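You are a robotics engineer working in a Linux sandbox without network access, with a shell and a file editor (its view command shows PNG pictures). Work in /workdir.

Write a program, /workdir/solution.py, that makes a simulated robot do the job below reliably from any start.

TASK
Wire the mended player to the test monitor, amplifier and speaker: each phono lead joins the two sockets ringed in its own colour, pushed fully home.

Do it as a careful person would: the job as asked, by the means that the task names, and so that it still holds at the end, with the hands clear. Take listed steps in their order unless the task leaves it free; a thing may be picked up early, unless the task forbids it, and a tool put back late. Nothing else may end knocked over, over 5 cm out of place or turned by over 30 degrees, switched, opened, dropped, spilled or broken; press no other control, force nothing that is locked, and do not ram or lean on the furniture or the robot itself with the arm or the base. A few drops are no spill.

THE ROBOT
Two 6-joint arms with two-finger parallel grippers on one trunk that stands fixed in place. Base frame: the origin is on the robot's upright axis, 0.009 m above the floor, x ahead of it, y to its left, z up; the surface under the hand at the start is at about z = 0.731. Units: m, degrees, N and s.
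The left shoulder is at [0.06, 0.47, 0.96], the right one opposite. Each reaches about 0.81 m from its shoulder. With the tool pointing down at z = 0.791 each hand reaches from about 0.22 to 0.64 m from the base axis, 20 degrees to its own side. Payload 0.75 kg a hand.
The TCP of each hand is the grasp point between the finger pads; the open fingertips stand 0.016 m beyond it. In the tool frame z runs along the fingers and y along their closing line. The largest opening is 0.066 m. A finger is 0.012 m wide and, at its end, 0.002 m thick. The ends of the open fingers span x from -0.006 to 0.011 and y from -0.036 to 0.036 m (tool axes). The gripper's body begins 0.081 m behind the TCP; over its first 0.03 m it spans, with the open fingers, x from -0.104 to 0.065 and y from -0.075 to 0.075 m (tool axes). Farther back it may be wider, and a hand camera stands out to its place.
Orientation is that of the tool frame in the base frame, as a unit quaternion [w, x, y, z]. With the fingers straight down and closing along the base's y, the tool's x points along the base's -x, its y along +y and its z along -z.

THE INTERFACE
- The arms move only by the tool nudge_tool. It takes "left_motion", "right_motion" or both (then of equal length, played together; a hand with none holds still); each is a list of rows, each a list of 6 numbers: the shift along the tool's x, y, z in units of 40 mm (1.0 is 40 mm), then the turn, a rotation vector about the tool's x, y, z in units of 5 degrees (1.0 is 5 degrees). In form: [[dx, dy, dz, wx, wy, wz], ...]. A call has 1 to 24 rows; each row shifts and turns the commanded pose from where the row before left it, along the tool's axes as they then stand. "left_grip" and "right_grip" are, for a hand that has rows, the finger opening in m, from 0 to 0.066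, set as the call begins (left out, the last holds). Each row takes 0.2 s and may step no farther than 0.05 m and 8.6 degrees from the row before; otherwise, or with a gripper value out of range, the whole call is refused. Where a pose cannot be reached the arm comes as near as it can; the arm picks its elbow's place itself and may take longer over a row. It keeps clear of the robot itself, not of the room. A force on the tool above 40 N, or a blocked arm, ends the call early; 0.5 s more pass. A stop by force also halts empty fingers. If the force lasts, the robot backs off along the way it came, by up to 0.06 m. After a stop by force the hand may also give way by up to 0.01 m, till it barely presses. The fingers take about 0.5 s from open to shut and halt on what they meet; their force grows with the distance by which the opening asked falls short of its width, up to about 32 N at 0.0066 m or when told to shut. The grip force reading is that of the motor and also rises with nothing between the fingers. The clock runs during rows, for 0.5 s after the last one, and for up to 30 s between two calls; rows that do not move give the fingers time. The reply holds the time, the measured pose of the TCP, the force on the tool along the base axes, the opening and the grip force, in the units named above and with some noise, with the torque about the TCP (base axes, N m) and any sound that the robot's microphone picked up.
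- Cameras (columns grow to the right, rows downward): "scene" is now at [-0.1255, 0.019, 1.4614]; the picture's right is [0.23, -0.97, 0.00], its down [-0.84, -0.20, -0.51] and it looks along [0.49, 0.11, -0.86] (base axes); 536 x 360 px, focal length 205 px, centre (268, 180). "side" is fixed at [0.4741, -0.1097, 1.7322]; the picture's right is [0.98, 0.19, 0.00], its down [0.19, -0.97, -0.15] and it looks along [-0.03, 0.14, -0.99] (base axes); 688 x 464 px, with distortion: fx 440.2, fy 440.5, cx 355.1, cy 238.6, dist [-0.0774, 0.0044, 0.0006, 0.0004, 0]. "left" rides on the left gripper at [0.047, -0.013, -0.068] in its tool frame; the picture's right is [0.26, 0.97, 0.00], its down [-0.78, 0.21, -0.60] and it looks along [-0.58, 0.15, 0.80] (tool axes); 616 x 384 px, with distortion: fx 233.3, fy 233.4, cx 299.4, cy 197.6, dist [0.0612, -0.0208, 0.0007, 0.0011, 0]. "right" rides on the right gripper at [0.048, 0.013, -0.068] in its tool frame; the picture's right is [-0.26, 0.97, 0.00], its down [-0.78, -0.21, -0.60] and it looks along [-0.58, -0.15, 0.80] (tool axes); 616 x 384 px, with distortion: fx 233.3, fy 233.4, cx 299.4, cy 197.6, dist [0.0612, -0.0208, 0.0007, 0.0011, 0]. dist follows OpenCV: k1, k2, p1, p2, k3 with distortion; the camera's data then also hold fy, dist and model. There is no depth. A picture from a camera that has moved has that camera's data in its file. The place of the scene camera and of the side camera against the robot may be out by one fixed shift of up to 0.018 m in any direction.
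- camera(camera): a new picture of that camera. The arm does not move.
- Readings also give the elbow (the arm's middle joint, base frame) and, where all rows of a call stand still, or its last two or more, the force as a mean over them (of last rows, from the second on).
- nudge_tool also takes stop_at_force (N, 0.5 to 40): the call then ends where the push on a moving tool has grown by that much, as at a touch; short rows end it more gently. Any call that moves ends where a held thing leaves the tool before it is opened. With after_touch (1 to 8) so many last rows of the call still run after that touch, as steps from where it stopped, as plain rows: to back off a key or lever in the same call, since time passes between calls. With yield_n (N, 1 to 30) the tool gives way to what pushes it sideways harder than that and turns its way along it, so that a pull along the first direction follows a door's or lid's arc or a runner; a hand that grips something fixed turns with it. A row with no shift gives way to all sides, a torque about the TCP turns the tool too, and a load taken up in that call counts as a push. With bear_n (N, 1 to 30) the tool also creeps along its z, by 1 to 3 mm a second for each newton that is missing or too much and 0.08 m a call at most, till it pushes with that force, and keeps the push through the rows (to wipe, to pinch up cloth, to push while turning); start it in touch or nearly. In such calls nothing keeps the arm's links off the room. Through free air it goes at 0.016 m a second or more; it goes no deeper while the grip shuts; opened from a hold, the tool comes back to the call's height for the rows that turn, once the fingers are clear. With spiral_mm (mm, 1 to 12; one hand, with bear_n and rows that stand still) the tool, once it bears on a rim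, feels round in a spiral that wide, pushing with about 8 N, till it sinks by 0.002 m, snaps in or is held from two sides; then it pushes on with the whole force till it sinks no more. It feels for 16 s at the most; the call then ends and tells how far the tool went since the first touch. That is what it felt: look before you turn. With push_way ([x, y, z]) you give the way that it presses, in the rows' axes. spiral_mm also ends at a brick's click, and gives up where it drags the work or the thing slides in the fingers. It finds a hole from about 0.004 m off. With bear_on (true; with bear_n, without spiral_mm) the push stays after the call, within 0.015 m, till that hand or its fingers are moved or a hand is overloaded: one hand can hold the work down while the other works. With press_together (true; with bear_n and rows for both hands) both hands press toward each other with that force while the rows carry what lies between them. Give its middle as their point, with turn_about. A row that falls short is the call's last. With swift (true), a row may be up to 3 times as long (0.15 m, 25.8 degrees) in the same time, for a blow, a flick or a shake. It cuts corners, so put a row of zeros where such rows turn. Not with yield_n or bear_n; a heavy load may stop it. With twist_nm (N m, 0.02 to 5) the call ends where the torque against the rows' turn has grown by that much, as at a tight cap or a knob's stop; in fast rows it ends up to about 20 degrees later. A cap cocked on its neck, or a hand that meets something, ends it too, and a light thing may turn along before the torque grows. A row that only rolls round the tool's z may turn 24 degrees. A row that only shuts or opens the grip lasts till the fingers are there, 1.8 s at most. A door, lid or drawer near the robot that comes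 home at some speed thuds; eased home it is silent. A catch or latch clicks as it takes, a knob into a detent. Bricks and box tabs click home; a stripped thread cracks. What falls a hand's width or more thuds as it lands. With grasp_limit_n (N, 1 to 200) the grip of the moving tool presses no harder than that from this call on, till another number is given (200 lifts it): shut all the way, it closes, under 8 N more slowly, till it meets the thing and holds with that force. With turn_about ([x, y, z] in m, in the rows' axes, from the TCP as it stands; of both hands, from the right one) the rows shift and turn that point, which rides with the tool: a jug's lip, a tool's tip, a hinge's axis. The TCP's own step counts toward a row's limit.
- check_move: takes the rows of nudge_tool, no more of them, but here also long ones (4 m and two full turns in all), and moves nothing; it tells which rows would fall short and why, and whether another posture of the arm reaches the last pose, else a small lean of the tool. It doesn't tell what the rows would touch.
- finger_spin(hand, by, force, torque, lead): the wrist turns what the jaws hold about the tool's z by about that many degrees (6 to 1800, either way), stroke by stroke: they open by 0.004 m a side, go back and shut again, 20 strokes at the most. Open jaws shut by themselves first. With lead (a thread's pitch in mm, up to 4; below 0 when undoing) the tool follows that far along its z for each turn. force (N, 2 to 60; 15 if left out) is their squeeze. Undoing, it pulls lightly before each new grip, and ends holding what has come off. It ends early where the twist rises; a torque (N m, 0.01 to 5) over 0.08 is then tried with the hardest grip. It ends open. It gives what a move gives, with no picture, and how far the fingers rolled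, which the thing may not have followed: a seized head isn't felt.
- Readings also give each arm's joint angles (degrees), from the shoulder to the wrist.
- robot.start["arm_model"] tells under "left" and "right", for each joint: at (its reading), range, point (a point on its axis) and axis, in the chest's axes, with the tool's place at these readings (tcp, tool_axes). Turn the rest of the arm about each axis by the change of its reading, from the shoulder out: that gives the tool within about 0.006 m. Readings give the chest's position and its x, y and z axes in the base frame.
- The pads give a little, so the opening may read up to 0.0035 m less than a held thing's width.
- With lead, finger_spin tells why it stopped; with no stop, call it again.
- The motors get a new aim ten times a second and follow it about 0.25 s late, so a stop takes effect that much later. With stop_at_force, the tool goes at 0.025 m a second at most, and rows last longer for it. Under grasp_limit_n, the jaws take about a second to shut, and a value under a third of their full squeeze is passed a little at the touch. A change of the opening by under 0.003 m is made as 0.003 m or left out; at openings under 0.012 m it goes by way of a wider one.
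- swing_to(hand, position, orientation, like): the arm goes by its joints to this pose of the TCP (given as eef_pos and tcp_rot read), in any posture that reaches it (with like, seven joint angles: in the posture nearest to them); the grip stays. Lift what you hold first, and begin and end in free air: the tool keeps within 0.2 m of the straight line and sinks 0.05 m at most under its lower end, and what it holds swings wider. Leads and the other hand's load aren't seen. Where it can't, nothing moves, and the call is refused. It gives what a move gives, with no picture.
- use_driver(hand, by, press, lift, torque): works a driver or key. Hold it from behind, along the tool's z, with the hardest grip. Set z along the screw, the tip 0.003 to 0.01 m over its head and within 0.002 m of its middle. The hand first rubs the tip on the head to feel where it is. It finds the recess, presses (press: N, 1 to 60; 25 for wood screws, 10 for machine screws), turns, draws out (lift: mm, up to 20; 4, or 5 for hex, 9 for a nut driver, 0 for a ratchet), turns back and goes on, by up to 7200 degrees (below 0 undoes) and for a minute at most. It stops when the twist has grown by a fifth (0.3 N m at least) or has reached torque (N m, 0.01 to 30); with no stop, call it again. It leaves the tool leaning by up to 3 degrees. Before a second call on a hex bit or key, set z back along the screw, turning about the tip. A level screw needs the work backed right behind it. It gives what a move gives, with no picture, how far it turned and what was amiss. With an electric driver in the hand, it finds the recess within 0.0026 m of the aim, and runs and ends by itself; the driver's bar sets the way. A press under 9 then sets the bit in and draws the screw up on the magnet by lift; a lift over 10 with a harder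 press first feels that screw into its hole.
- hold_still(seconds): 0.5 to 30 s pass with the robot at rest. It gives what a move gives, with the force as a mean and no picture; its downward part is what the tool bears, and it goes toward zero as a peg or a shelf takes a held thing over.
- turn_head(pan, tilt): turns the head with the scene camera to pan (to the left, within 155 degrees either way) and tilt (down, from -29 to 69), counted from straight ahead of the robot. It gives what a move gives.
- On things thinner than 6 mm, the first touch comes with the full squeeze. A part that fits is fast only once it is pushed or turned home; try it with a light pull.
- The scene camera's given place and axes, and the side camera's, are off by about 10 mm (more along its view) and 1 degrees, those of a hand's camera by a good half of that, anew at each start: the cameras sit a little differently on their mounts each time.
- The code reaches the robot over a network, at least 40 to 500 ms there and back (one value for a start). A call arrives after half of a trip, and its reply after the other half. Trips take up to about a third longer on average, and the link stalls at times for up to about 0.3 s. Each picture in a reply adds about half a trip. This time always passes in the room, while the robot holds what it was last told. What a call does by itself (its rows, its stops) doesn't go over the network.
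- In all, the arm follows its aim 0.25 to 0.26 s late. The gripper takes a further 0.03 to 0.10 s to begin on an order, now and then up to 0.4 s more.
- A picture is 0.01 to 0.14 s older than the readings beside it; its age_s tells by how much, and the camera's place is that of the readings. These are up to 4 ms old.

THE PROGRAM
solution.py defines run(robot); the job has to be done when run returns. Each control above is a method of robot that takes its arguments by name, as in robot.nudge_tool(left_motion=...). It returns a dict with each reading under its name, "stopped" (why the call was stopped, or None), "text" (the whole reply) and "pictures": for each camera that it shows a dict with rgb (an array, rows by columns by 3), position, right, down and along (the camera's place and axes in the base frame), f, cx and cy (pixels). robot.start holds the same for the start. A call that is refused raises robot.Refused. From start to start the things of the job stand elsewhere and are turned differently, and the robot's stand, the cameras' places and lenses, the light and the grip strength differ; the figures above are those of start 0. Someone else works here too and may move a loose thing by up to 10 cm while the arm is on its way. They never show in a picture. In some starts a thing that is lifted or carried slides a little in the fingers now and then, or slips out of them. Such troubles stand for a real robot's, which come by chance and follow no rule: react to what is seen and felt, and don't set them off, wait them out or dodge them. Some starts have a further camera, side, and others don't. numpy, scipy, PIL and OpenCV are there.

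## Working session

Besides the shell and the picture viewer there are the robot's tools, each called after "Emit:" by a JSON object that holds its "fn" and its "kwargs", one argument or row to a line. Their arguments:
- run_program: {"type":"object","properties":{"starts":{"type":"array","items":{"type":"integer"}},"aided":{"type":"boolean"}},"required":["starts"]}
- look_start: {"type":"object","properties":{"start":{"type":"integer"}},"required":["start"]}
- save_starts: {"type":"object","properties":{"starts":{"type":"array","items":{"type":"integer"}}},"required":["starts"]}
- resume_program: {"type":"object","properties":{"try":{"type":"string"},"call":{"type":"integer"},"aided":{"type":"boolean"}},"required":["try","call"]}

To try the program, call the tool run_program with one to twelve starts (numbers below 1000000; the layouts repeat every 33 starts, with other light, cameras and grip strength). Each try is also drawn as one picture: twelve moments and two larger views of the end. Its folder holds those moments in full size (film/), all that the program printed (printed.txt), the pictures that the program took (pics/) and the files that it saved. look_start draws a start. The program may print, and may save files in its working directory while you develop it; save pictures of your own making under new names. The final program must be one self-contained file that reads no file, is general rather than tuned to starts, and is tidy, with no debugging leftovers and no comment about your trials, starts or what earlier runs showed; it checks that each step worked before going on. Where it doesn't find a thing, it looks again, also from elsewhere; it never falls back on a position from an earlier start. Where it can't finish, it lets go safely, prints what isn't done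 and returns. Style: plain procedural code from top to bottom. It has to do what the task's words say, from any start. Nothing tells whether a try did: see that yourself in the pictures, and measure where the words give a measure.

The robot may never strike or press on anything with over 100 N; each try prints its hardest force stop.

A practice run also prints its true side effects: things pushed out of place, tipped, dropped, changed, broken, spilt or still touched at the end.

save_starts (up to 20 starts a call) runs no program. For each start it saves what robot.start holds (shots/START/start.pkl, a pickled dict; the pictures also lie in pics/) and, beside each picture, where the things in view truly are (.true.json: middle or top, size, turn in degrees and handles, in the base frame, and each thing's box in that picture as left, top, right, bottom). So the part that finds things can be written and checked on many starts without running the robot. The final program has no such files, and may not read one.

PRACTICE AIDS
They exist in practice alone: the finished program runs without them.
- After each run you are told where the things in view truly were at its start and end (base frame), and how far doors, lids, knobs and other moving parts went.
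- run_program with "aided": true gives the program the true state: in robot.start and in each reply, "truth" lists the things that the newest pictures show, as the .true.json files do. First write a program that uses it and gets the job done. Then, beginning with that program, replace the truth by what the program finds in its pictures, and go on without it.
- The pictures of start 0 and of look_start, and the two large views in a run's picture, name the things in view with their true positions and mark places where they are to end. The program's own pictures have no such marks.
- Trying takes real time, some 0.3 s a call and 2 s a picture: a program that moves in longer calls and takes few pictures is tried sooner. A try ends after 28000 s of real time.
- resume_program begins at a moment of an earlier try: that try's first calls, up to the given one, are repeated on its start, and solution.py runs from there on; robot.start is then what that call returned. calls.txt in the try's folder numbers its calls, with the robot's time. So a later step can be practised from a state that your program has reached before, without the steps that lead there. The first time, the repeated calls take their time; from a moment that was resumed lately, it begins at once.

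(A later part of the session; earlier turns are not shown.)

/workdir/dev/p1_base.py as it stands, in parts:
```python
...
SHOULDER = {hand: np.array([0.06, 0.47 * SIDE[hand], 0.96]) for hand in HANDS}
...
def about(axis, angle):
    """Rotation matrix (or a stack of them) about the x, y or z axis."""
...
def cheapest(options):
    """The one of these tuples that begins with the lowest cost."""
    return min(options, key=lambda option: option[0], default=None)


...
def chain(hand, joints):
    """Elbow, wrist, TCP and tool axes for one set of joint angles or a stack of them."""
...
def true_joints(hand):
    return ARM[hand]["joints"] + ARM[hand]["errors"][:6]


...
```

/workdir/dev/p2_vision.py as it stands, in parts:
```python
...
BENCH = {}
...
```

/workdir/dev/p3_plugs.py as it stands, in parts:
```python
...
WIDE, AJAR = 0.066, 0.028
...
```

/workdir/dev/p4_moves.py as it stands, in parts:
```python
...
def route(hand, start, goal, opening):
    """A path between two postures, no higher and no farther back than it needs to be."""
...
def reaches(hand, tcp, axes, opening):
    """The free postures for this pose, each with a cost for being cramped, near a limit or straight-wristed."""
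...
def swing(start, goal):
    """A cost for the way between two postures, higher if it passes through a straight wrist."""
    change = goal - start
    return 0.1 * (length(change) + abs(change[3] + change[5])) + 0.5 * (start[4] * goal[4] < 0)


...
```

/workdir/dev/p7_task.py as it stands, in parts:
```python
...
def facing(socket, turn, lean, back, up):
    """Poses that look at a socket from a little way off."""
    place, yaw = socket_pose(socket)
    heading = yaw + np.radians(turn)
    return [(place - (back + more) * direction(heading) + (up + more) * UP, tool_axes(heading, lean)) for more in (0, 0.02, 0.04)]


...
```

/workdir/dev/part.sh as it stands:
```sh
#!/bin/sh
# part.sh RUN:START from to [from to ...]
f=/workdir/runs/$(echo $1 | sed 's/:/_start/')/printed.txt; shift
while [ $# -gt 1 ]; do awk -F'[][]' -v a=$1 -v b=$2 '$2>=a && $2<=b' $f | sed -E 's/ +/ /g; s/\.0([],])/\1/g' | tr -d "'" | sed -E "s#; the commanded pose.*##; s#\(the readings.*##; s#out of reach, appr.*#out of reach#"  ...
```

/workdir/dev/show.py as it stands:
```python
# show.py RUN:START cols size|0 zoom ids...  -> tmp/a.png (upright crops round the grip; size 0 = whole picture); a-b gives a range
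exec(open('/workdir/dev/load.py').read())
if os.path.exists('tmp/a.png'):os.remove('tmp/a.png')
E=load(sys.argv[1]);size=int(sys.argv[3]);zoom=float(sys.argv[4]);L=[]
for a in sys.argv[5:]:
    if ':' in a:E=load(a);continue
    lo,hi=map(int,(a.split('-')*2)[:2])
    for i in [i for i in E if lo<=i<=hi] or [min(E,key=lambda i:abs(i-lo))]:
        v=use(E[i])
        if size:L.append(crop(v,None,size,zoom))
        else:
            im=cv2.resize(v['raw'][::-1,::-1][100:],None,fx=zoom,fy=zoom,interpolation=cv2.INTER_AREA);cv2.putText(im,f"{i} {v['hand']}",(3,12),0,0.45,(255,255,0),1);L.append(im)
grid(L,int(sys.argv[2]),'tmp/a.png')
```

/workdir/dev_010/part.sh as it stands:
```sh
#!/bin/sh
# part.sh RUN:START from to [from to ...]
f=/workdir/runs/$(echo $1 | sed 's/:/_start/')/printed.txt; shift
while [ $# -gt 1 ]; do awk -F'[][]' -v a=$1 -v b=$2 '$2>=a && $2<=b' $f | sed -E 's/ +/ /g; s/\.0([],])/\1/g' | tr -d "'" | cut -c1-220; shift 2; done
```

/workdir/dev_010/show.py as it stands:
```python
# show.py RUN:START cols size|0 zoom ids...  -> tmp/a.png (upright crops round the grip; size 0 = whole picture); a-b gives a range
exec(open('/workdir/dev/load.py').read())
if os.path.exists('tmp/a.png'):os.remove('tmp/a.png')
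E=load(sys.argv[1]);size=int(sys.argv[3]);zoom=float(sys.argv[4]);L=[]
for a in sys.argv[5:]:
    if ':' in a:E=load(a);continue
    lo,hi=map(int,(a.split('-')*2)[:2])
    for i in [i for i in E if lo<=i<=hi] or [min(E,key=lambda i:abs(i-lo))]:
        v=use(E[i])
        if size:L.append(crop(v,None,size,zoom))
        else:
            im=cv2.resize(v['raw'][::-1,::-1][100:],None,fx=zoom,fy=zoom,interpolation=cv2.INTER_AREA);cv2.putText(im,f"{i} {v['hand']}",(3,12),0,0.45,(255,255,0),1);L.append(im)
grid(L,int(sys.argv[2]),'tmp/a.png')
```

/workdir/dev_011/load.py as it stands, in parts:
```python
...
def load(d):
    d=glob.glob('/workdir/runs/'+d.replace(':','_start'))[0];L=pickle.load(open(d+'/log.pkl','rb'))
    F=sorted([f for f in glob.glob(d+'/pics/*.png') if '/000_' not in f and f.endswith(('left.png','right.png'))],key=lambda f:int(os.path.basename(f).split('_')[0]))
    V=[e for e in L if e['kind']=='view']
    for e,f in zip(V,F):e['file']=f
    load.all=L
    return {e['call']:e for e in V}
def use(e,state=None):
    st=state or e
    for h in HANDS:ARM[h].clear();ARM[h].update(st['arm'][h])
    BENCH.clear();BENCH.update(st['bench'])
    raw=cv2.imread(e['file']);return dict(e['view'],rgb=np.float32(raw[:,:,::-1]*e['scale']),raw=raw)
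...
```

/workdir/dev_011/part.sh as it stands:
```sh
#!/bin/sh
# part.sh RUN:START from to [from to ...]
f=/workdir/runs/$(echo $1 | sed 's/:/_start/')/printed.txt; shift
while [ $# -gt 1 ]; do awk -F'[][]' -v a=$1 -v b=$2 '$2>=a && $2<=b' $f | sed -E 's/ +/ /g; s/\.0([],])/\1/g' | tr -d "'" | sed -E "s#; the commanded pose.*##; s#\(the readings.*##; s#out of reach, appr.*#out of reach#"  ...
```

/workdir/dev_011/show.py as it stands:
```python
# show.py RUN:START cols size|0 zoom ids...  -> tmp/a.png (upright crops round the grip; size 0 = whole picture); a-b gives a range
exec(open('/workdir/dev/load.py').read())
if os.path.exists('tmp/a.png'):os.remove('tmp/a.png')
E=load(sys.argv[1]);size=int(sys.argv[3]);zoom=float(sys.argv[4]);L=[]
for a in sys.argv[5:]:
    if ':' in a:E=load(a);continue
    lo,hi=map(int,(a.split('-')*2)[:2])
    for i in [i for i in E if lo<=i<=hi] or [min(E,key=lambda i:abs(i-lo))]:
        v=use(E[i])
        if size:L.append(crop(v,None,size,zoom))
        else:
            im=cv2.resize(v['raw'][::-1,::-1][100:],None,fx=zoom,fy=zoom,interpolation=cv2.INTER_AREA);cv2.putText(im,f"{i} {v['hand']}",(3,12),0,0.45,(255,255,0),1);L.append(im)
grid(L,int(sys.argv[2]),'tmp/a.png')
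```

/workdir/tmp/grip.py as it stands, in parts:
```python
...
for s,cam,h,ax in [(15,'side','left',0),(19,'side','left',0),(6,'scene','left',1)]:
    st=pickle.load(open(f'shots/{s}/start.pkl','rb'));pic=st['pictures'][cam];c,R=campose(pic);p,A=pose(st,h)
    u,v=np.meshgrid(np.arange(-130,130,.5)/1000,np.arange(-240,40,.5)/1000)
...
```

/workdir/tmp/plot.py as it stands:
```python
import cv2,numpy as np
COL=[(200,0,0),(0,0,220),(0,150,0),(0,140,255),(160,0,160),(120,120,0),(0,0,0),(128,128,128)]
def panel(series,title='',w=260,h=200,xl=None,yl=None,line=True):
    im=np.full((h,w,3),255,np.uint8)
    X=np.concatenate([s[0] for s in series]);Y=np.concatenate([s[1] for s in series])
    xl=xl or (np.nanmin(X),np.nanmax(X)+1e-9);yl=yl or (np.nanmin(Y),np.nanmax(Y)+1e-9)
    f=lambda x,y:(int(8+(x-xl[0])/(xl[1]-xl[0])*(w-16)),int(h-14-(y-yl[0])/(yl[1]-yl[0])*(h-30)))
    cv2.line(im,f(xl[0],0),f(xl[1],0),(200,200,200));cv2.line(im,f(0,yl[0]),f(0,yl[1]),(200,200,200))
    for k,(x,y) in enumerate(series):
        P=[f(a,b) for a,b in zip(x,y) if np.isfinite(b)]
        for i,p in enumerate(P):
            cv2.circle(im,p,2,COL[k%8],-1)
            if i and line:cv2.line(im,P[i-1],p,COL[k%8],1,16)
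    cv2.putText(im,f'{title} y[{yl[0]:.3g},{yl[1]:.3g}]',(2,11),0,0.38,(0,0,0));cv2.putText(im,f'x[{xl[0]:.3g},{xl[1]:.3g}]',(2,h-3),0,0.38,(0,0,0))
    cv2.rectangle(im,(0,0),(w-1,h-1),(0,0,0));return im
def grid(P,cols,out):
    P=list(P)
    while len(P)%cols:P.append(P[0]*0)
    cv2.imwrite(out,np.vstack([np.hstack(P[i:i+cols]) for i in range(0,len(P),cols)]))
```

```bash
cd /workdir && grep -E "^\[98[4-6]\]" runs/013_start21/printed.txt | cut -c1-600; grep -E "^ *(98[3-7])[ :.]" runs/013_start21/calls.txt | cut -c1-200; cat dev/load.py
```

```text
[984]   !! stopped in row 18 (right hand): the arm was blocked (upper arm on something outside); the commanded pose is now the measured one ['the right upper arm leant on something, up to 48 N', 'hardest press of base, trunk or arm so far: 46 N', 'stopped in row 18 (right hand): the arm was blocked (upper arm on something outside); the commanded pose is now the measured one']
[985]   !! stopped in row 4 (right hand): the arm was blocked (upper arm on something outside); the commanded pose is now the measured one ['the right upper arm leant on something, up to 46 N', 'hardest press of base, trunk or arm so far: 46 N', 'stopped in row 4 (right hand): the arm was blocked (upper arm on something outside); the commanded pose is now the measured one']
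[986]   !! stopped in row 3 (right hand): the arm was blocked (upper arm on something outside); the commanded pose is now the measured one ['the right upper arm leant on something, up to 46 N', 'hardest press of base, trunk or arm so far: 46 N', 'stopped in row 3 (right hand): the arm was blocked (upper arm on something outside); the commanded pose is now the measured one']
[986]  check 7 -50 None
983 1988.0 s camera
984 1992.7 s nudge_tool
985 1994.0 s nudge_tool
986 1995.7 s nudge_tool
987 2000.6 s nudge_tool
# exec(open('dev/load.py').read()); E=load('007_start0') -> {call id: entry}; v=use(E[id]) restores ARM/BENCH and gives the view
import pickle,glob,os,sys,time
for _f in sorted(glob.glob('/workdir/dev/p[0-9]*.py')):exec(open(_f).read())
exec(open('/workdir/tmp/plot.py').read())
np.set_printoptions(precision=2,suppress=True,linewidth=200)
DEBUG=KEEP=lambda *a,**k:0
def load(d):
    d=glob.glob('/workdir/runs/'+d.replace(':','_start'))[0];L=pickle.load(open(d+'/log.pkl','rb'))
    F=sorted([f for f in glob.glob(d+'/pics/*.png') if '/000_' not in f and f.endswith(('left.png','right.png'))],key=lambda f:int(os.path.basename(f).split('_')[0]))
    V=[e for e in L if e['kind']=='view']
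    for e,f in zip(V,F):e['file']=f
    load.all=L
    return {e['call']:e for e in V}
def use(e,state=None):
    st=state or e
    for h in HANDS:ARM[h].clear();ARM[h].update(st['arm'][h])
    BENCH.clear();BENCH.update(st['bench'])
    raw=cv2.imread(e['file']);return dict(e['view'],rgb=np.float32(raw[:,:,::-1]*e['scale']),raw=raw)
def crop(v,c=None,size=160,zoom=2,marks=(),text=''):
    c=np.round(pixels(v,ARM[v['hand']]['mount'],np.array([0.004,0,0.0135])) if c is None else c)
    im=cv2.resize(cv2.getRectSubPix(v['raw'],(size+1,size+1),tuple(map(float,c))),None,fx=zoom,fy=zoom,interpolation=cv2.INTER_CUBIC)
    for k,m in enumerate(marks):
        for q in np.reshape(m,(-1,2)):cv2.circle(im,tuple(np.round(((q-c+size/2+.5)*zoom-.5)*16).astype(int)),16,[(255,0,255),(255,255,0),(0,255,0)][k%3],-1,16,4)
    im=np.ascontiguousarray(im[::-1,::-1]);cv2.putText(im,f"{v.get('id','')} {text}",(3,12),0,0.42,(255,255,0),1);return im
```

```bash
cd /workdir && cat > tmp/t40.py <<'E'
exec(open('/workdir/dev/load.py').read())
E=load('013:21');e=E[983];use(e)
print(BENCH['devices'],BENCH['table'])
hand='right'
poses=facing(7,50,25,0.075,0.045)
for tcp,axes in poses:
    for c,j in reaches(hand,np.array(tcp),axes,WIDE):print(tcp,c,np.degrees(j),chain(hand,j)[:2])
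options = [(cost + swing(true_joints(hand), joints) + 0.2 * rank, joints) for rank, (tcp, axes) in enumerate(poses) for cost, joints in reaches(hand, np.array(tcp), axes, WIDE)]
p=route(hand,true_joints(hand),cheapest(options)[1],AJAR)
print(np.degrees(p[::2]).round())
E
python3 tmp/t40.py; grep -h "leant" runs/01[0-3]_*/printed.txt | sed -E 's/.*(the [a-z]+ [a-z ]+ leant on something).*/\1/' | sort | uniq -c; grep -l "leant" runs/01[0-3]_*/printed.txt; ls runs/013_start21 runs/013_start21/film
```

```text
[[ 0.44  0.27 -0.03]
 [ 0.44  0.04  0.02]
 [ 0.43 -0.22 -0.07]
 [ 0.39 -0.41 -0.33]] 0.7432267866826077
[ 0.33 -0.44  0.83] 2.350664875027376 [ -3.38  -2.58 151.2   53.93  17.33 -84.79] (array([ 0.11, -0.47,  1.26]), array([ 0.26, -0.48,  1.01]))
[ 0.33 -0.44  0.83] 2.350664875027376 [  -3.38   -2.58  151.2  -126.07  -17.33   95.21] (array([ 0.11, -0.47,  1.26]), array([ 0.26, -0.48,  1.01]))
[ 0.32 -0.45  0.85] 0.905187464460536 [ -6.89 -10.2  153.18  42.99  22.55 -76.26] (array([ 0.07, -0.47,  1.27]), array([ 0.24, -0.49,  1.03]))
[ 0.32 -0.45  0.85] 0.905187464460536 [  -6.89  -10.2   153.18 -137.01  -22.55  103.74] (array([ 0.07, -0.47,  1.27]), array([ 0.24, -0.49,  1.03]))
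[ 0.3  -0.46  0.87] 1.0126538537012917 [-11.04 -17.95 154.42  35.6   29.3  -71.58] (array([ 0.02, -0.46,  1.26]), array([ 0.23, -0.5 ,  1.05]))
[ 0.3  -0.46  0.87] 1.0126538537012917 [ -11.04  -17.95  154.42 -144.4   -29.3   108.42] (array([ 0.02, -0.46,  1.26]), array([ 0.23, -0.5 ,  1.05]))
[[  48.    2.  149.  109.  -48.  -60.]
 [  53.   -9.  150.  119.  -56.  -70.]
 [  56.  -21.  148.  129.  -63.  -81.]
 [  62.  -22.  155.  118.  -63.  -72.]
 [  65.  -24.  160.  107.  -62.  -64.]
 [  67.  -27.  160.   95.  -61.  -56.]
 [  66.  -32.  160.   84.  -61.  -48.]
 [  63.  -38.  160.   73.  -60.  -40.]
 [  57.  -44.  160.   62.  -60.  -32.]
 [  51.  -51.  160.   50.  -59.  -23.]
 [  43.  -58.  160.   39.  -58.  -15.]
 [  35.  -65.  160.   28.  -58.   -7.]
 [  26.  -71.  160.   16.  -57.    1.]
 [  18.  -77.  160.    5.  -57.    9.]
 [   9.  -80.  160.   -6.  -56.   18.]
 [   1.  -81.  160.  -17.  -55.   26.]
 [  -8.  -80.  160.  -29.  -55.   34.]
 [ -15.  -77.  160.  -40.  -54.   42.]
 [ -22.  -72.  160.  -51.  -53.   50.]
 [ -28.  -67.  160.  -63.  -53.   58.]
 [ -32.  -60.  160.  -74.  -52.   67.]
 [ -34.  -53.  160.  -85.  -52.   75.]
 [ -35.  -46.  160.  -96.  -51.   83.]
 [ -33.  -41.  160. -108.  -50.   91.]
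 [ -29.  -38.  160. -119.  -50.   99.]
 [ -24.  -37.  157. -130.  -49.  107.]
 [ -18.  -36.  154. -142.  -49.  116.]
 [ -12.  -35.  151. -153.  -48.  124.]
 [ -10.  -31.  151. -154.  -43.  123.]
 [  -9.  -21.  153. -146.  -33.  113.]
 [  -7.  -10.  153. -137.  -23.  104.]]
      6 the right upper arm leant on something
runs/011_start9/printed.txt
runs/013_start21/printed.txt
runs/013_start4/printed.txt
runs/013_start21:
calls.txt
film
film.png
log.pkl
pics
printed.txt
solution.py

runs/013_start21/film:
00_0s.png
01_58s.png
02_125s.png
03_211s.png
04_341s.png
05_528s.png
06_835s.png
07_1034s.png
08_1280s.png
09_1577s.png
10_1940s.png
11_2334s.png
```

```bash
cd /workdir && grep -B2 -A1 "leant" runs/011_start9/printed.txt runs/013_start4/printed.txt | cut -c1-260; python3 -c "
import cv2
a=cv2.imread('runs/013_start21/film/10_1940s.png');print(a.shape);cv2.imwrite('tmp/a.png',a)"
```

```text
runs/011_start9/printed.txt-[310] scan 4 of 5 r(321,-107,126) w(296,89,-65 c1.0) y(363,17,-44) b(236,-43,119)
runs/011_start9/printed.txt-[310] ===== right 43/15/0 c0.2 q[  49   42  101 -120  -52   50] ('blue', [236.0, -43.0], 119) -> right 43/None/0 c0.7 q[ 27  24 131  39 -21 -22] 7
runs/011_start9/printed.txt:[312]   !! None ["right hand out of reach, approached as far as the arm can: row 18 (row 18: the arm can't take that pose from this posture; short by 0.01 m and 3.0 degrees)", 'the right upper arm leant on something, up to 11 N']
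runs/011_start9/printed.txt-[314]  look 0 [ 1.2 -0.4 -0.4] 5.758 [-0.1 -0.1 -1.7] 1.0 1.0 -0.033
--
runs/013_start4/printed.txt-[603] scan 2 of 2 b(314,-144,112 c1.0) b(271,-164,114 c0.7)
runs/013_start4/printed.txt-[603] ===== right 43/0/0 c0.0 q[  32   32  126 -105  -44   32] ('blue', [271.0, -164.0], 114) -> right 43/None/0 c0.8 q[ 22  22 136  40 -24 -21] 7
runs/013_start4/printed.txt:[605]   !! None ['the right upper arm leant on something, up to 27 N']
runs/013_start4/printed.txt-[607]  look 0 [2.2 3.8 0.2] 6.386 [ 1.9  0.8 -0.5] 0.969 1.0 -0.296
(400, 640, 3)
```

View /workdir/tmp/a.png

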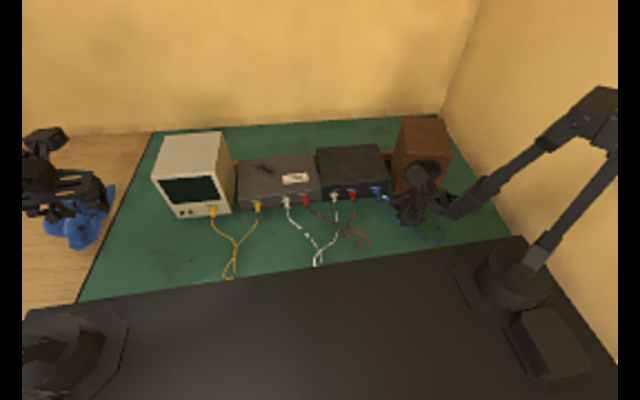

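```bash
cd /workdir && ls shots | head -40 | tr '\n' ' '; cat > tmp/t41.py <<'E'
exec(open('/workdir/dev/load.py').read())
import json
L=[]
for s in (0,4,9,21,12,17,25,30):
    st=pickle.load(open(f'shots/{s}/start.pkl','rb'))
    T=json.load(open(glob.glob(f'shots/{s}/pics/*scene.true.json')[0]))
    T=T if isinstance(T,list) else T['things']
    pl=[t for t in T if 'player' in t['name']][0]
    yaw=np.radians(pl['yaw']+90);c=np.array(pl['centre'])
    p=st['pictures']['scene']
    u,v=np.mgrid[0.4:-0.9:-0.005,0.8:-1.0:-0.005]
    P=np.stack([u,v,0*u],-1)@about('z',yaw).T+[c[0],c[1],c[2]-pl['size'][2]/2]
    q=(P-p['position'])@np.c_[p['right'],p['down'],p['along']]
    px=q[...,:2]/np.maximum(q[...,2:],1e-3)*p['f']+[p['cx'],p['cy']]
    im=cv2.remap(p['rgb'][...,::-1].copy(),px.astype(np.float32),None,cv2.INTER_LINEAR)
    for y in (-0.6,-0.7,-0.8):cv2.line(im,(int((0.8-y)/0.005),0),(int((0.8-y)/0.005),260),(255,0,255),1)
    sh=(SHOULDER['right']-c)@about('z',yaw);cv2.circle(im,(int((0.8-sh[1])/0.005),int((0.4-sh[0])/0.005)),3,(0,255,255),-1)
    cv2.putText(im,str(s),(3,12),0,0.45,(255,255,0),1);L.append(im)
grid(L,4,'tmp/a.png')
E
rm -f tmp/a.png; python3 tmp/t41.py
```

```text
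0 1 10 11 12 13 14 15 16 17 18 19 2 20 21 22 23 24 25 26 27 28 29 3 30 31 32 4 5 6 7 8 9 
```

View /workdir/tmp/a.png

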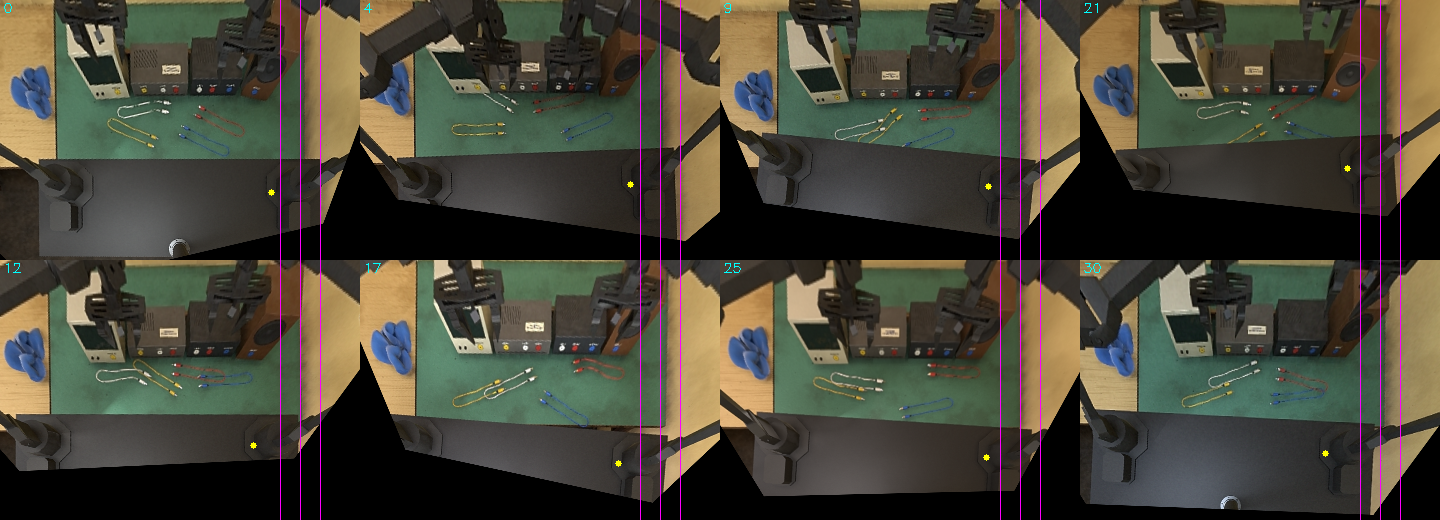

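```bash
cd /workdir && cat > tmp/t42.py <<'E'
exec(open('/workdir/dev/load.py').read());np.set_printoptions(precision=1)
E=load(sys.argv[1]);lo,hi=int(sys.argv[2]),int(sys.argv[3]);col=sys.argv[4];dev=sys.argv[5]
for e in load.all:
    if not lo<=e['call']<=hi:continue
    if e['kind']=='view':
        print(e['call'],'view',[((np.array(t['centre'])*1000).round().tolist(),t['yaw'],t.get('tilt')) for t in e['truth'] if t['name']==col+' phono plug' or dev in t['name']])
    elif e['kind']=='push':print(e['call'],'%.1f'%(e['depth']*1000-11),e['aside']*1000,'%.0f'%e['est'],e['arm'][e['hand']]['force'],'%.1f'%(e['arm'][e['hand']]['opening']*1000))
E
python3 tmp/t42.py 013:21 461 500 blue ampl; python3 tmp/t42.py 013:21 990 1014 blue ampl;python3 tmp/t42.py 013:21 1076 1090 blue ampl; python3 dev/show.py 013:21 4 200 1.6 462 495 498 991 997 1068 1077 1112
```

```text
462 view [([254.0, -174.0, 752.0], 158.0, 90), ([379.0, -263.0, 780.0], -114.0, 91), ([513.0, -213.0, 789.0], -99.0, 0)]
465 -18.4 [-0.  -0.1  0. ] 0 [-3.2 -3.1  1.8] 10.9
466 -17.1 [-0.  -0.1  0.4] 0 [-2.6 -3.1  1.6] 10.9
467 -16.7 [ 0.2  0.9 -0. ] 1 [-7.4 -3.3  2.5] 10.9
468 -16.8 [ 0.2  1.3 -1.1] 3 [-6.5 -0.6  3.1] 10.9
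469 -16.7 [ 0.2  1.2 -1.3] 4 [-6.1 -0.5  0.7] 10.9
470 -14.9 [0.  0.3 2.1] 5 [-4.1  0.1 -3. ] 10.9
471 -13.1 [0.1 0.7 2.3] 5 [-3.7  3.6 -5.1] 10.9
472 -12.5 [0.2 0.9 1.1] 6 [-8.3 -3.1  0.8] 10.9
473 -10.9 [0.1 0.8 0.7] 6 [-6.7  2.4 -5.5] 10.9
474 -10.2 [ 0.2  1.  -0.4] 7 [-7.5 -0.6 -2. ] 10.9
475 -9.5 [ 0.2  0.9 -0.9] 8 [-7.4  2.4 -6.2] 10.9
476 -9.4 [ 0.1  0.7 -1. ] 10 [-10.2  -1.4  -0.7] 10.9
477 -9.1 [ 0.1  0.7 -0.9] 11 [-10.1   5.6  -5.7] 10.9
478 -9.1 [ 0.1  0.5 -0.8] 12 [-10.4   0.6  -5.2] 10.9
479 -8.5 [ 0.1  0.5 -0.7] 14 [-13.4   4.9  -4.3] 10.9
480 -8.4 [-0. -0. -1.] 15 [-11.7   2.4  -5.2] 10.9
481 -5.6 [-0.3 -2.   0.7] 14 [-10.9   5.4 -10.5] 10.9
482 -5.4 [-0.3 -1.7  0.7] 16 [-17.8  -2.9  -0.7] 10.9
483 -1.7 [-0.6 -3.6  0.5] 14 [-17.1   1.6  -5.5] 10.9
484 -1.6 [-0.6 -3.4  0.3] 16 [-21.4  -2.6   1.1] 10.9
485 3.4 [-1.  -5.8  1. ] 14 [-17.8   1.7  -3. ] 10.9
486 3.5 [-1.  -5.6  0.6] 15 [-19.3  -3.9   2.8] 10.9
487 3.6 [-1.  -5.8  0.5] 17 [-20.7   0.3  -1.7] 10.9
488 3.7 [-1.  -5.7  0.5] 18 [-24.   -3.7   4.1] 10.9
489 6.5 [-1.2 -6.8  0.9] 17 [-20.8   2.1  -1. ] 11.2
490 7.4 [-1.2 -6.8 -0.2] 18 [-26.1  -3.5  10.5] 10.9
491 7.9 [-1.3 -7.2 -0.3] 19 [-22.6   1.6   0. ] 10.9
492 8.1 [-1.2 -7.  -0.4] 21 [-26.   -3.4   6.2] 10.9
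493 17.9 [ -2.5 -14.1   1.1] 15 [-17.4   2.   -3.1] 11.2
495 view [([254.0, -174.0, 752.0], -22.0, 90), ([413.0, -282.0, 781.0], -112.0, 93), ([525.0, -220.0, 789.0], -93.0, 0)]
498 view [([254.0, -174.0, 752.0], -22.0, 90), ([413.0, -283.0, 781.0], -105.0, 92), ([525.0, -220.0, 789.0], -93.0, 0)]
991 view [([391.0, -390.0, 781.0], 80.0, 92), ([413.0, -285.0, 781.0], -98.0, 91), ([525.0, -220.0, 789.0], -93.0, 0)]
998 view [([391.0, -390.0, 781.0], 80.0, 92), ([413.0, -284.0, 781.0], -104.0, 92), ([525.0, -220.0, 789.0], -93.0, 0)]
998 -4.7 [-0.  -0.4 -1. ] 0 [ 0.2 -2.1  0.7] 4.9
999 -4.4 [-0.1 -0.7 -1.3] 0 [-8.3 -3.9  2.9] 4.9
1000 -4.1 [-0.  -0.1 -2.1] 2 [-13.9  -4.2   5.3] 4.9
1001 -4.0 [ 0.   0.7 -2.3] 3 [-12.5  -2.8   4.4] 4.9
1002 -4.1 [ 0.   0.3 -2.5] 5 [-10.7  -2.4   3.2] 4.9
1003 -2.9 [-0.  -0.1  3.2] 6 [-9.  -2.5 -1.3] 1.0
1004 -2.7 [0.  0.3 2.6] 8 [-10.3   1.1  -4.1] 1.0
1005 -2.7 [0.  0.1 2.4] 9 [-15.4  -5.7   3.2] 1.0
1006 -2.4 [0.  0.7 2.3] 11 [-20.8   0.8   4.4] 1.4
1007 -2.2 [0.1 0.7 1.9] 12 [-23.3  -6.3  10.6] 1.4
1078 view [([391.0, -390.0, 781.0], 77.0, 92), ([413.0, -284.0, 781.0], -113.0, 94), ([525.0, -220.0, 789.0], -93.0, 0)]
1078 -0.9 [-0.  -0.1  0.4] 0 [-1.6 -4.3  3. ] 5.3
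1079 -0.5 [-0.  -0.1 -1. ] 0 [-7.2 -2.5  7.5] 5.3
1080 -0.5 [-0.  -0.1 -1.3] 2 [-8.8 -3.8  5.5] 5.3
1081 -0.3 [-0.  -0.  -1.7] 3 [-11.5  -2.9   8. ] 5.3
1082 -0.3 [-0.  -0.1 -1.6] 5 [-14.8  -3.1  10.2] 4.9
1090 view [([391.0, -390.0, 781.0], 77.0, 91), ([413.0, -284.0, 780.0], -119.0, 95), ([525.0, -220.0, 789.0], -93.0, 0)]
```

View /workdir/tmp/a.png

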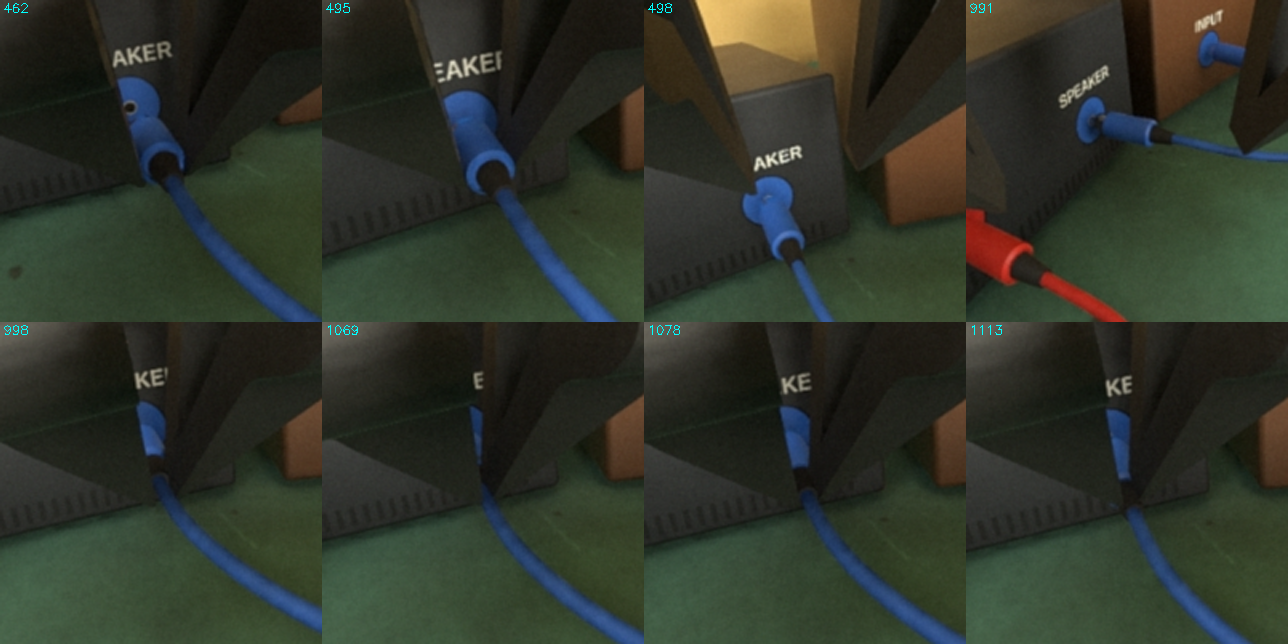

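```bash
cd /workdir && for r in 011 013; do echo $r; cat runs/${r}_*/printed.txt | grep -E "pushed" | awk '{print $NF}' | sort | uniq -c; done; grep -E "neck|pushed.*(stuck|missed)" -A0 runs/013_*/printed.txt | grep -v "^--" | sed 's#runs/013_start##; s#/printed.txt##' | cut -c1-100; grep -A12 " neck" runs/01[013]_*/printed.txt | grep pushed | sed 's#runs/##; s#/printed.txt##' | cut -c1-100;  cat runs/013_*/printed.txt | grep -E "pushed.*home" | awk '{print int($5)}' | sort -n | uniq -c | tr '\n' ';'
```

```text
011
     57 home
      3 missed
      7 stuck
013
     90 home
      3 missed
      7 stuck
11:[476]  pushed 54 23.931 20.803 [-1.   1.  -0.5] stuck
16:[127]  pushed 31 9.21 11.085 [ 0.3 -8.1 -5.3] missed
21:[493]  pushed 28 17.917 14.727 [-17.4   2.   -3.1] missed
21:[997]  neck 4.9
21:[1008]  pushed 9 -2.248 12.461 [-3.4 -1.6  5. ] stuck
21:[1068]  neck 1.8
21:[1077]  neck 5.3
21:[1083]  pushed 4 -0.282 5.164 [ 0.1 -1.3  3.8] stuck
21:[1100]  neck 1.4
21:[1106]  neck 2.1
21:[1112]  neck 4.2
21:[1123]  pushed 9 3.08 13.954 [1.5 0.1 0.2] stuck
29:[599]  pushed 33 -8.287 22.154 [ 2.5 -3.7 -0.8] stuck
6:[334]  pushed 22 12.602 4.409 [-4.5 -0.2 -3.8] missed
6:[670]  neck 4.6
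6:[702]  pushed 30 -3.546 21.617 [ 0.8 -1.8  2.9] stuck
6:[720]  neck 1.9
6:[725]  neck 4.9
7:[638]  pushed 46 25.716 16.79 [-17.2  -2.5  -3.6] stuck
7:[1060]  neck 5.2
011_start1-[538]  pushed 16 -1.441 17.808 [-23.7  -0.3   4.8] home
011_start3-[608]  pushed 8 -7.776 4.486 [-0.4 -6.7  0. ] missed
011_start3-[666]  pushed 30 29.691 8.192 [-3.  -9.3 -0.1] stuck
011_start7-[860]  pushed 15 4.254 18.174 [-23.9  -3.4   4.6] home
011_start9-[607]  pushed 13 -8.338 4.505 [ -0.8 -10.7  -4.6] missed
011_start9-[736]  pushed 12 0.222 8.24 [-10.3   0.6  -2.4] home
013_start21-[1008]  pushed 9 -2.248 12.461 [-3.4 -1.6  5. ] stuck
013_start21-[1083]  pushed 4 -0.282 5.164 [ 0.1 -1.3  3.8] stuck
013_start21-[1123]  pushed 9 3.08 13.954 [1.5 0.1 0.2] stuck
013_start6-[702]  pushed 30 -3.546 21.617 [ 0.8 -1.8  2.9] stuck
013_start6-[747]  pushed 21 0.898 14.379 [-13.3  -6.6   2. ] home
013_start7-[1084]  pushed 23 1.855 17.131 [-13.2  -7.2  -2.6] home
      1 7;      1 8;      7 9;      5 10;      7 11;      5 12;      9 13;     11 14;      6 15;      5 16;      9 17;      5 18;      3 19;      6 20;      4 21;      4 23;      1 25;      1 27;
```

```bash
cd /workdir && sh dev/part.sh 013:16 60 140 | grep -v "look" | cut -c1-170; python3 tmp/t42.py 013:16 112 135 white player | tail -16;  python3 dev/show.py 013:11 4 200 1.6 395 404 417 420 480 859 013:16 100-132
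```

```text
[61] scan 8 of 8 b(323,-33,118) r(414,-47,106) r(457,-35,106) w(447,142,-96 u0.26) b(284,-54,118) y(331,70,-89) y(287,70,-89) w(491,137,-97 c0.3 u0.16)
[61] ===== left 35/30/0 c0.8 q[-33 35 108 -72 20 99] (white, [447, 142], -96) -> left 35/None/0 c0.6 q[-50 46 77 43 44 -83] 2
[70] shut 11.2 [-1. 1.4 2.8] [-0.4 1. 0.1]
[72] held [-2.6 -0.3 0.2] [-1. 1.1 -1.5] 1.0 0.229 1
[83] ring [-0.4 -0.2 0.3] 48 4
[86] held [0.3 0.2 0.6] [ 0.7 -0.2 1. ] 0.714 0.182 7
[90] ring [-0.2 -0.3 0.2] 0
[127] pushed 31 9.21 11.085 [ 0.3 -8.1 -5.3] missed
[129] held [ 2.4 0.4 -4.8] [ -9.5 0.5 -39.5] 0.478 -0.644 7
[130] missed
[131] FAILED push
114 -10.4 [ 0.1 -0.7 -1. ] 9 [-2.1 -4.8 -3. ] 11.2
115 -10.5 [ 0.  -0.6 -0.9] 10 [-0.9 -4.9 -5.4] 11.2
116 -10.5 [ 0.  -0.3 -0.5] 10 [-6.4  0.2 -2.1] 11.2
117 -9.9 [ 0.1 -0.8 -0.1] 11 [-3.  -6.3 -4.1] 11.2
118 -9.3 [ 0.1 -1.2  0. ] 11 [-9.   0.2 -3.6] 11.2
119 -9.2 [ 0.1 -1.3  0. ] 12 [-4.2 -5.9 -3.4] 11.2
120 -8.3 [ 0.1 -1.2 -0.5] 12 [-4.7 -4.9 -4.3] 11.2
121 -8.3 [ 0.1 -1.2 -0.4] 13 [-5.  -5.4 -4.6] 11.2
122 -8.3 [ 0.1 -0.9 -0.4] 14 [-9.  -0.3 -3.7] 11.2
123 -8.0 [ 0.1 -0.9 -1. ] 14 [-5.2 -8.6 -4.6] 11.2
124 -7.9 [ 0.1 -0.6 -0.2] 15 [-12.9   2.4  -5.5] 11.2
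125 -6.4 [ 0.  -0.5  0.1] 15 [ -4.  -10.6  -6.2] 11.2
126 -3.8 [ 0.  -0.4  1.7] 15 [-10.1  -1.   -3.6] 11.2
127 9.2 [-0.3  3.9  4.8] 11 [ 0.3 -8.1 -5.3] 11.2
129 view [([510.0, 89.0, 795.0], 20.0, 147), ([491.0, 131.0, 753.0], 174.0, 90), ([613.0, 108.0, 781.0], -86.0, 0)]
131 view [([490.0, 90.0, 788.0], 20.0, 147), ([482.0, 133.0, 753.0], -14.0, 90), ([613.0, 108.0, 781.0], -86.0, 0)]
```

View /workdir/tmp/a.png

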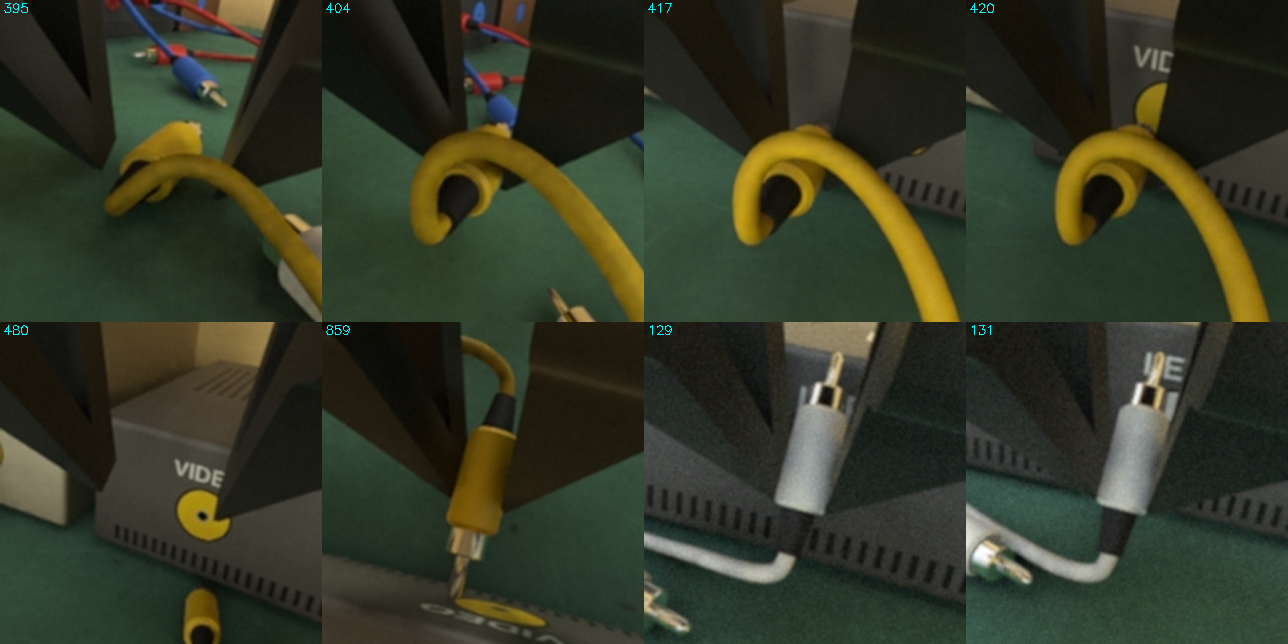

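```bash
cd /workdir && cat dev/cases.py; cat > tmp/t43.py <<'E'
exec(open('/workdir/dev/load.py').read());np.set_printoptions(precision=1)
im=np.full((620,1300,3),255,np.uint8)
def P(d,l,k):return (int(20+(d+20)*14+650*k),int(600-l*20))
for k in (0,1):
    for d in range(-20,26,5):cv2.line(im,P(d,0,k),P(d,29,k),(220,220,220));cv2.putText(im,str(d),P(d,-0.8,k),0,0.4,(0,0,0))
    for l in range(0,30,5):cv2.line(im,P(-20,l,k),P(25,l,k),(220,220,220));cv2.putText(im,str(l),P(-21.3,l,k),0,0.4,(0,0,0))
for d in sorted(sum([glob.glob('runs/%s_*'%r) for r in sys.argv[1:]],[])):
    L=pickle.load(open(d+'/log.pkl','rb'));G=[];prev=None
    for e in L:
        if e['kind']=='push':
            if prev!='push':G.append([])
            G[-1].append(e)
        prev=e['kind']
    for g in G:
        if g[0]['arm'][g[0]['hand']]['opening']<0.008:continue
        ok=any(e['snapped'] for e in g);g=[e for e in g if not e['snapped']]
        for k in (0,1):
            pts=np.array([P(e['depth']*1000-11,e['est'] if k==0 else -e['arm'][e['hand']]['force']@e['way'],k) for e in g])
            cv2.polylines(im,[pts],False,(200,150,100) if ok else (0,0,255),1 if ok else 2,16)
            if ok:cv2.circle(im,tuple(map(int,pts[-1])),3,(0,140,0),-1)
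            else:cv2.putText(im,d.split('start')[1]+':%d'%g[-1]['call'],tuple(map(int,pts[-1])),0,0.45,(0,0,0))
cv2.imwrite('tmp/a.png',im)
E
rm -f tmp/a.png; python3 tmp/t43.py 013
```

```text
import re
def true_in_socket(e,socket):
    T=e['truth'] or []
    d=[t for t in T if DEVICE_NAMES[SOCKET_DEVICE[socket]] in t['name']]
    if not d:return None
    yaw=np.radians(d[0]['yaw']+90);F=plug_frame(direction(yaw))
    P=[((np.array(t['centre'])-d[0]['centre'])@F.T-[-[.1014,.105,.105,.1045][SOCKET_DEVICE[socket]],SOCKET_OFFSET[socket],0.0355-d[0]['size'][2]/2],t['tilt']) for t in T if t['name']==SOCKET_COLOUR[socket]+' phono plug']
    return min(P,key=lambda p:length(p[0]),default=None)
def cases(runs):
    for d in runs:
        E=load(d);G=[];last=-99;txt=open('/workdir/runs/'+d.replace(':','_start')+'/printed.txt').read()
        J=[(int(a),int(l),int(s)) for a,l,s in re.findall(r'\[(\d+)\] ===== \w+ (-?\d+)/.*\] (\d)\n',txt)]
        for e in load.all:
            if e['kind']=='push':
                if e['call']-last>6:G.append([])
                G[-1].append(e);last=e['call']
        for g in G:
            j=[j for j in J if j[0]<g[0]['call']][-1]
            yield d,j[1],j[2],[E[i] for i in sorted(E) if j[0]<i<=g[0]['call']],g
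```

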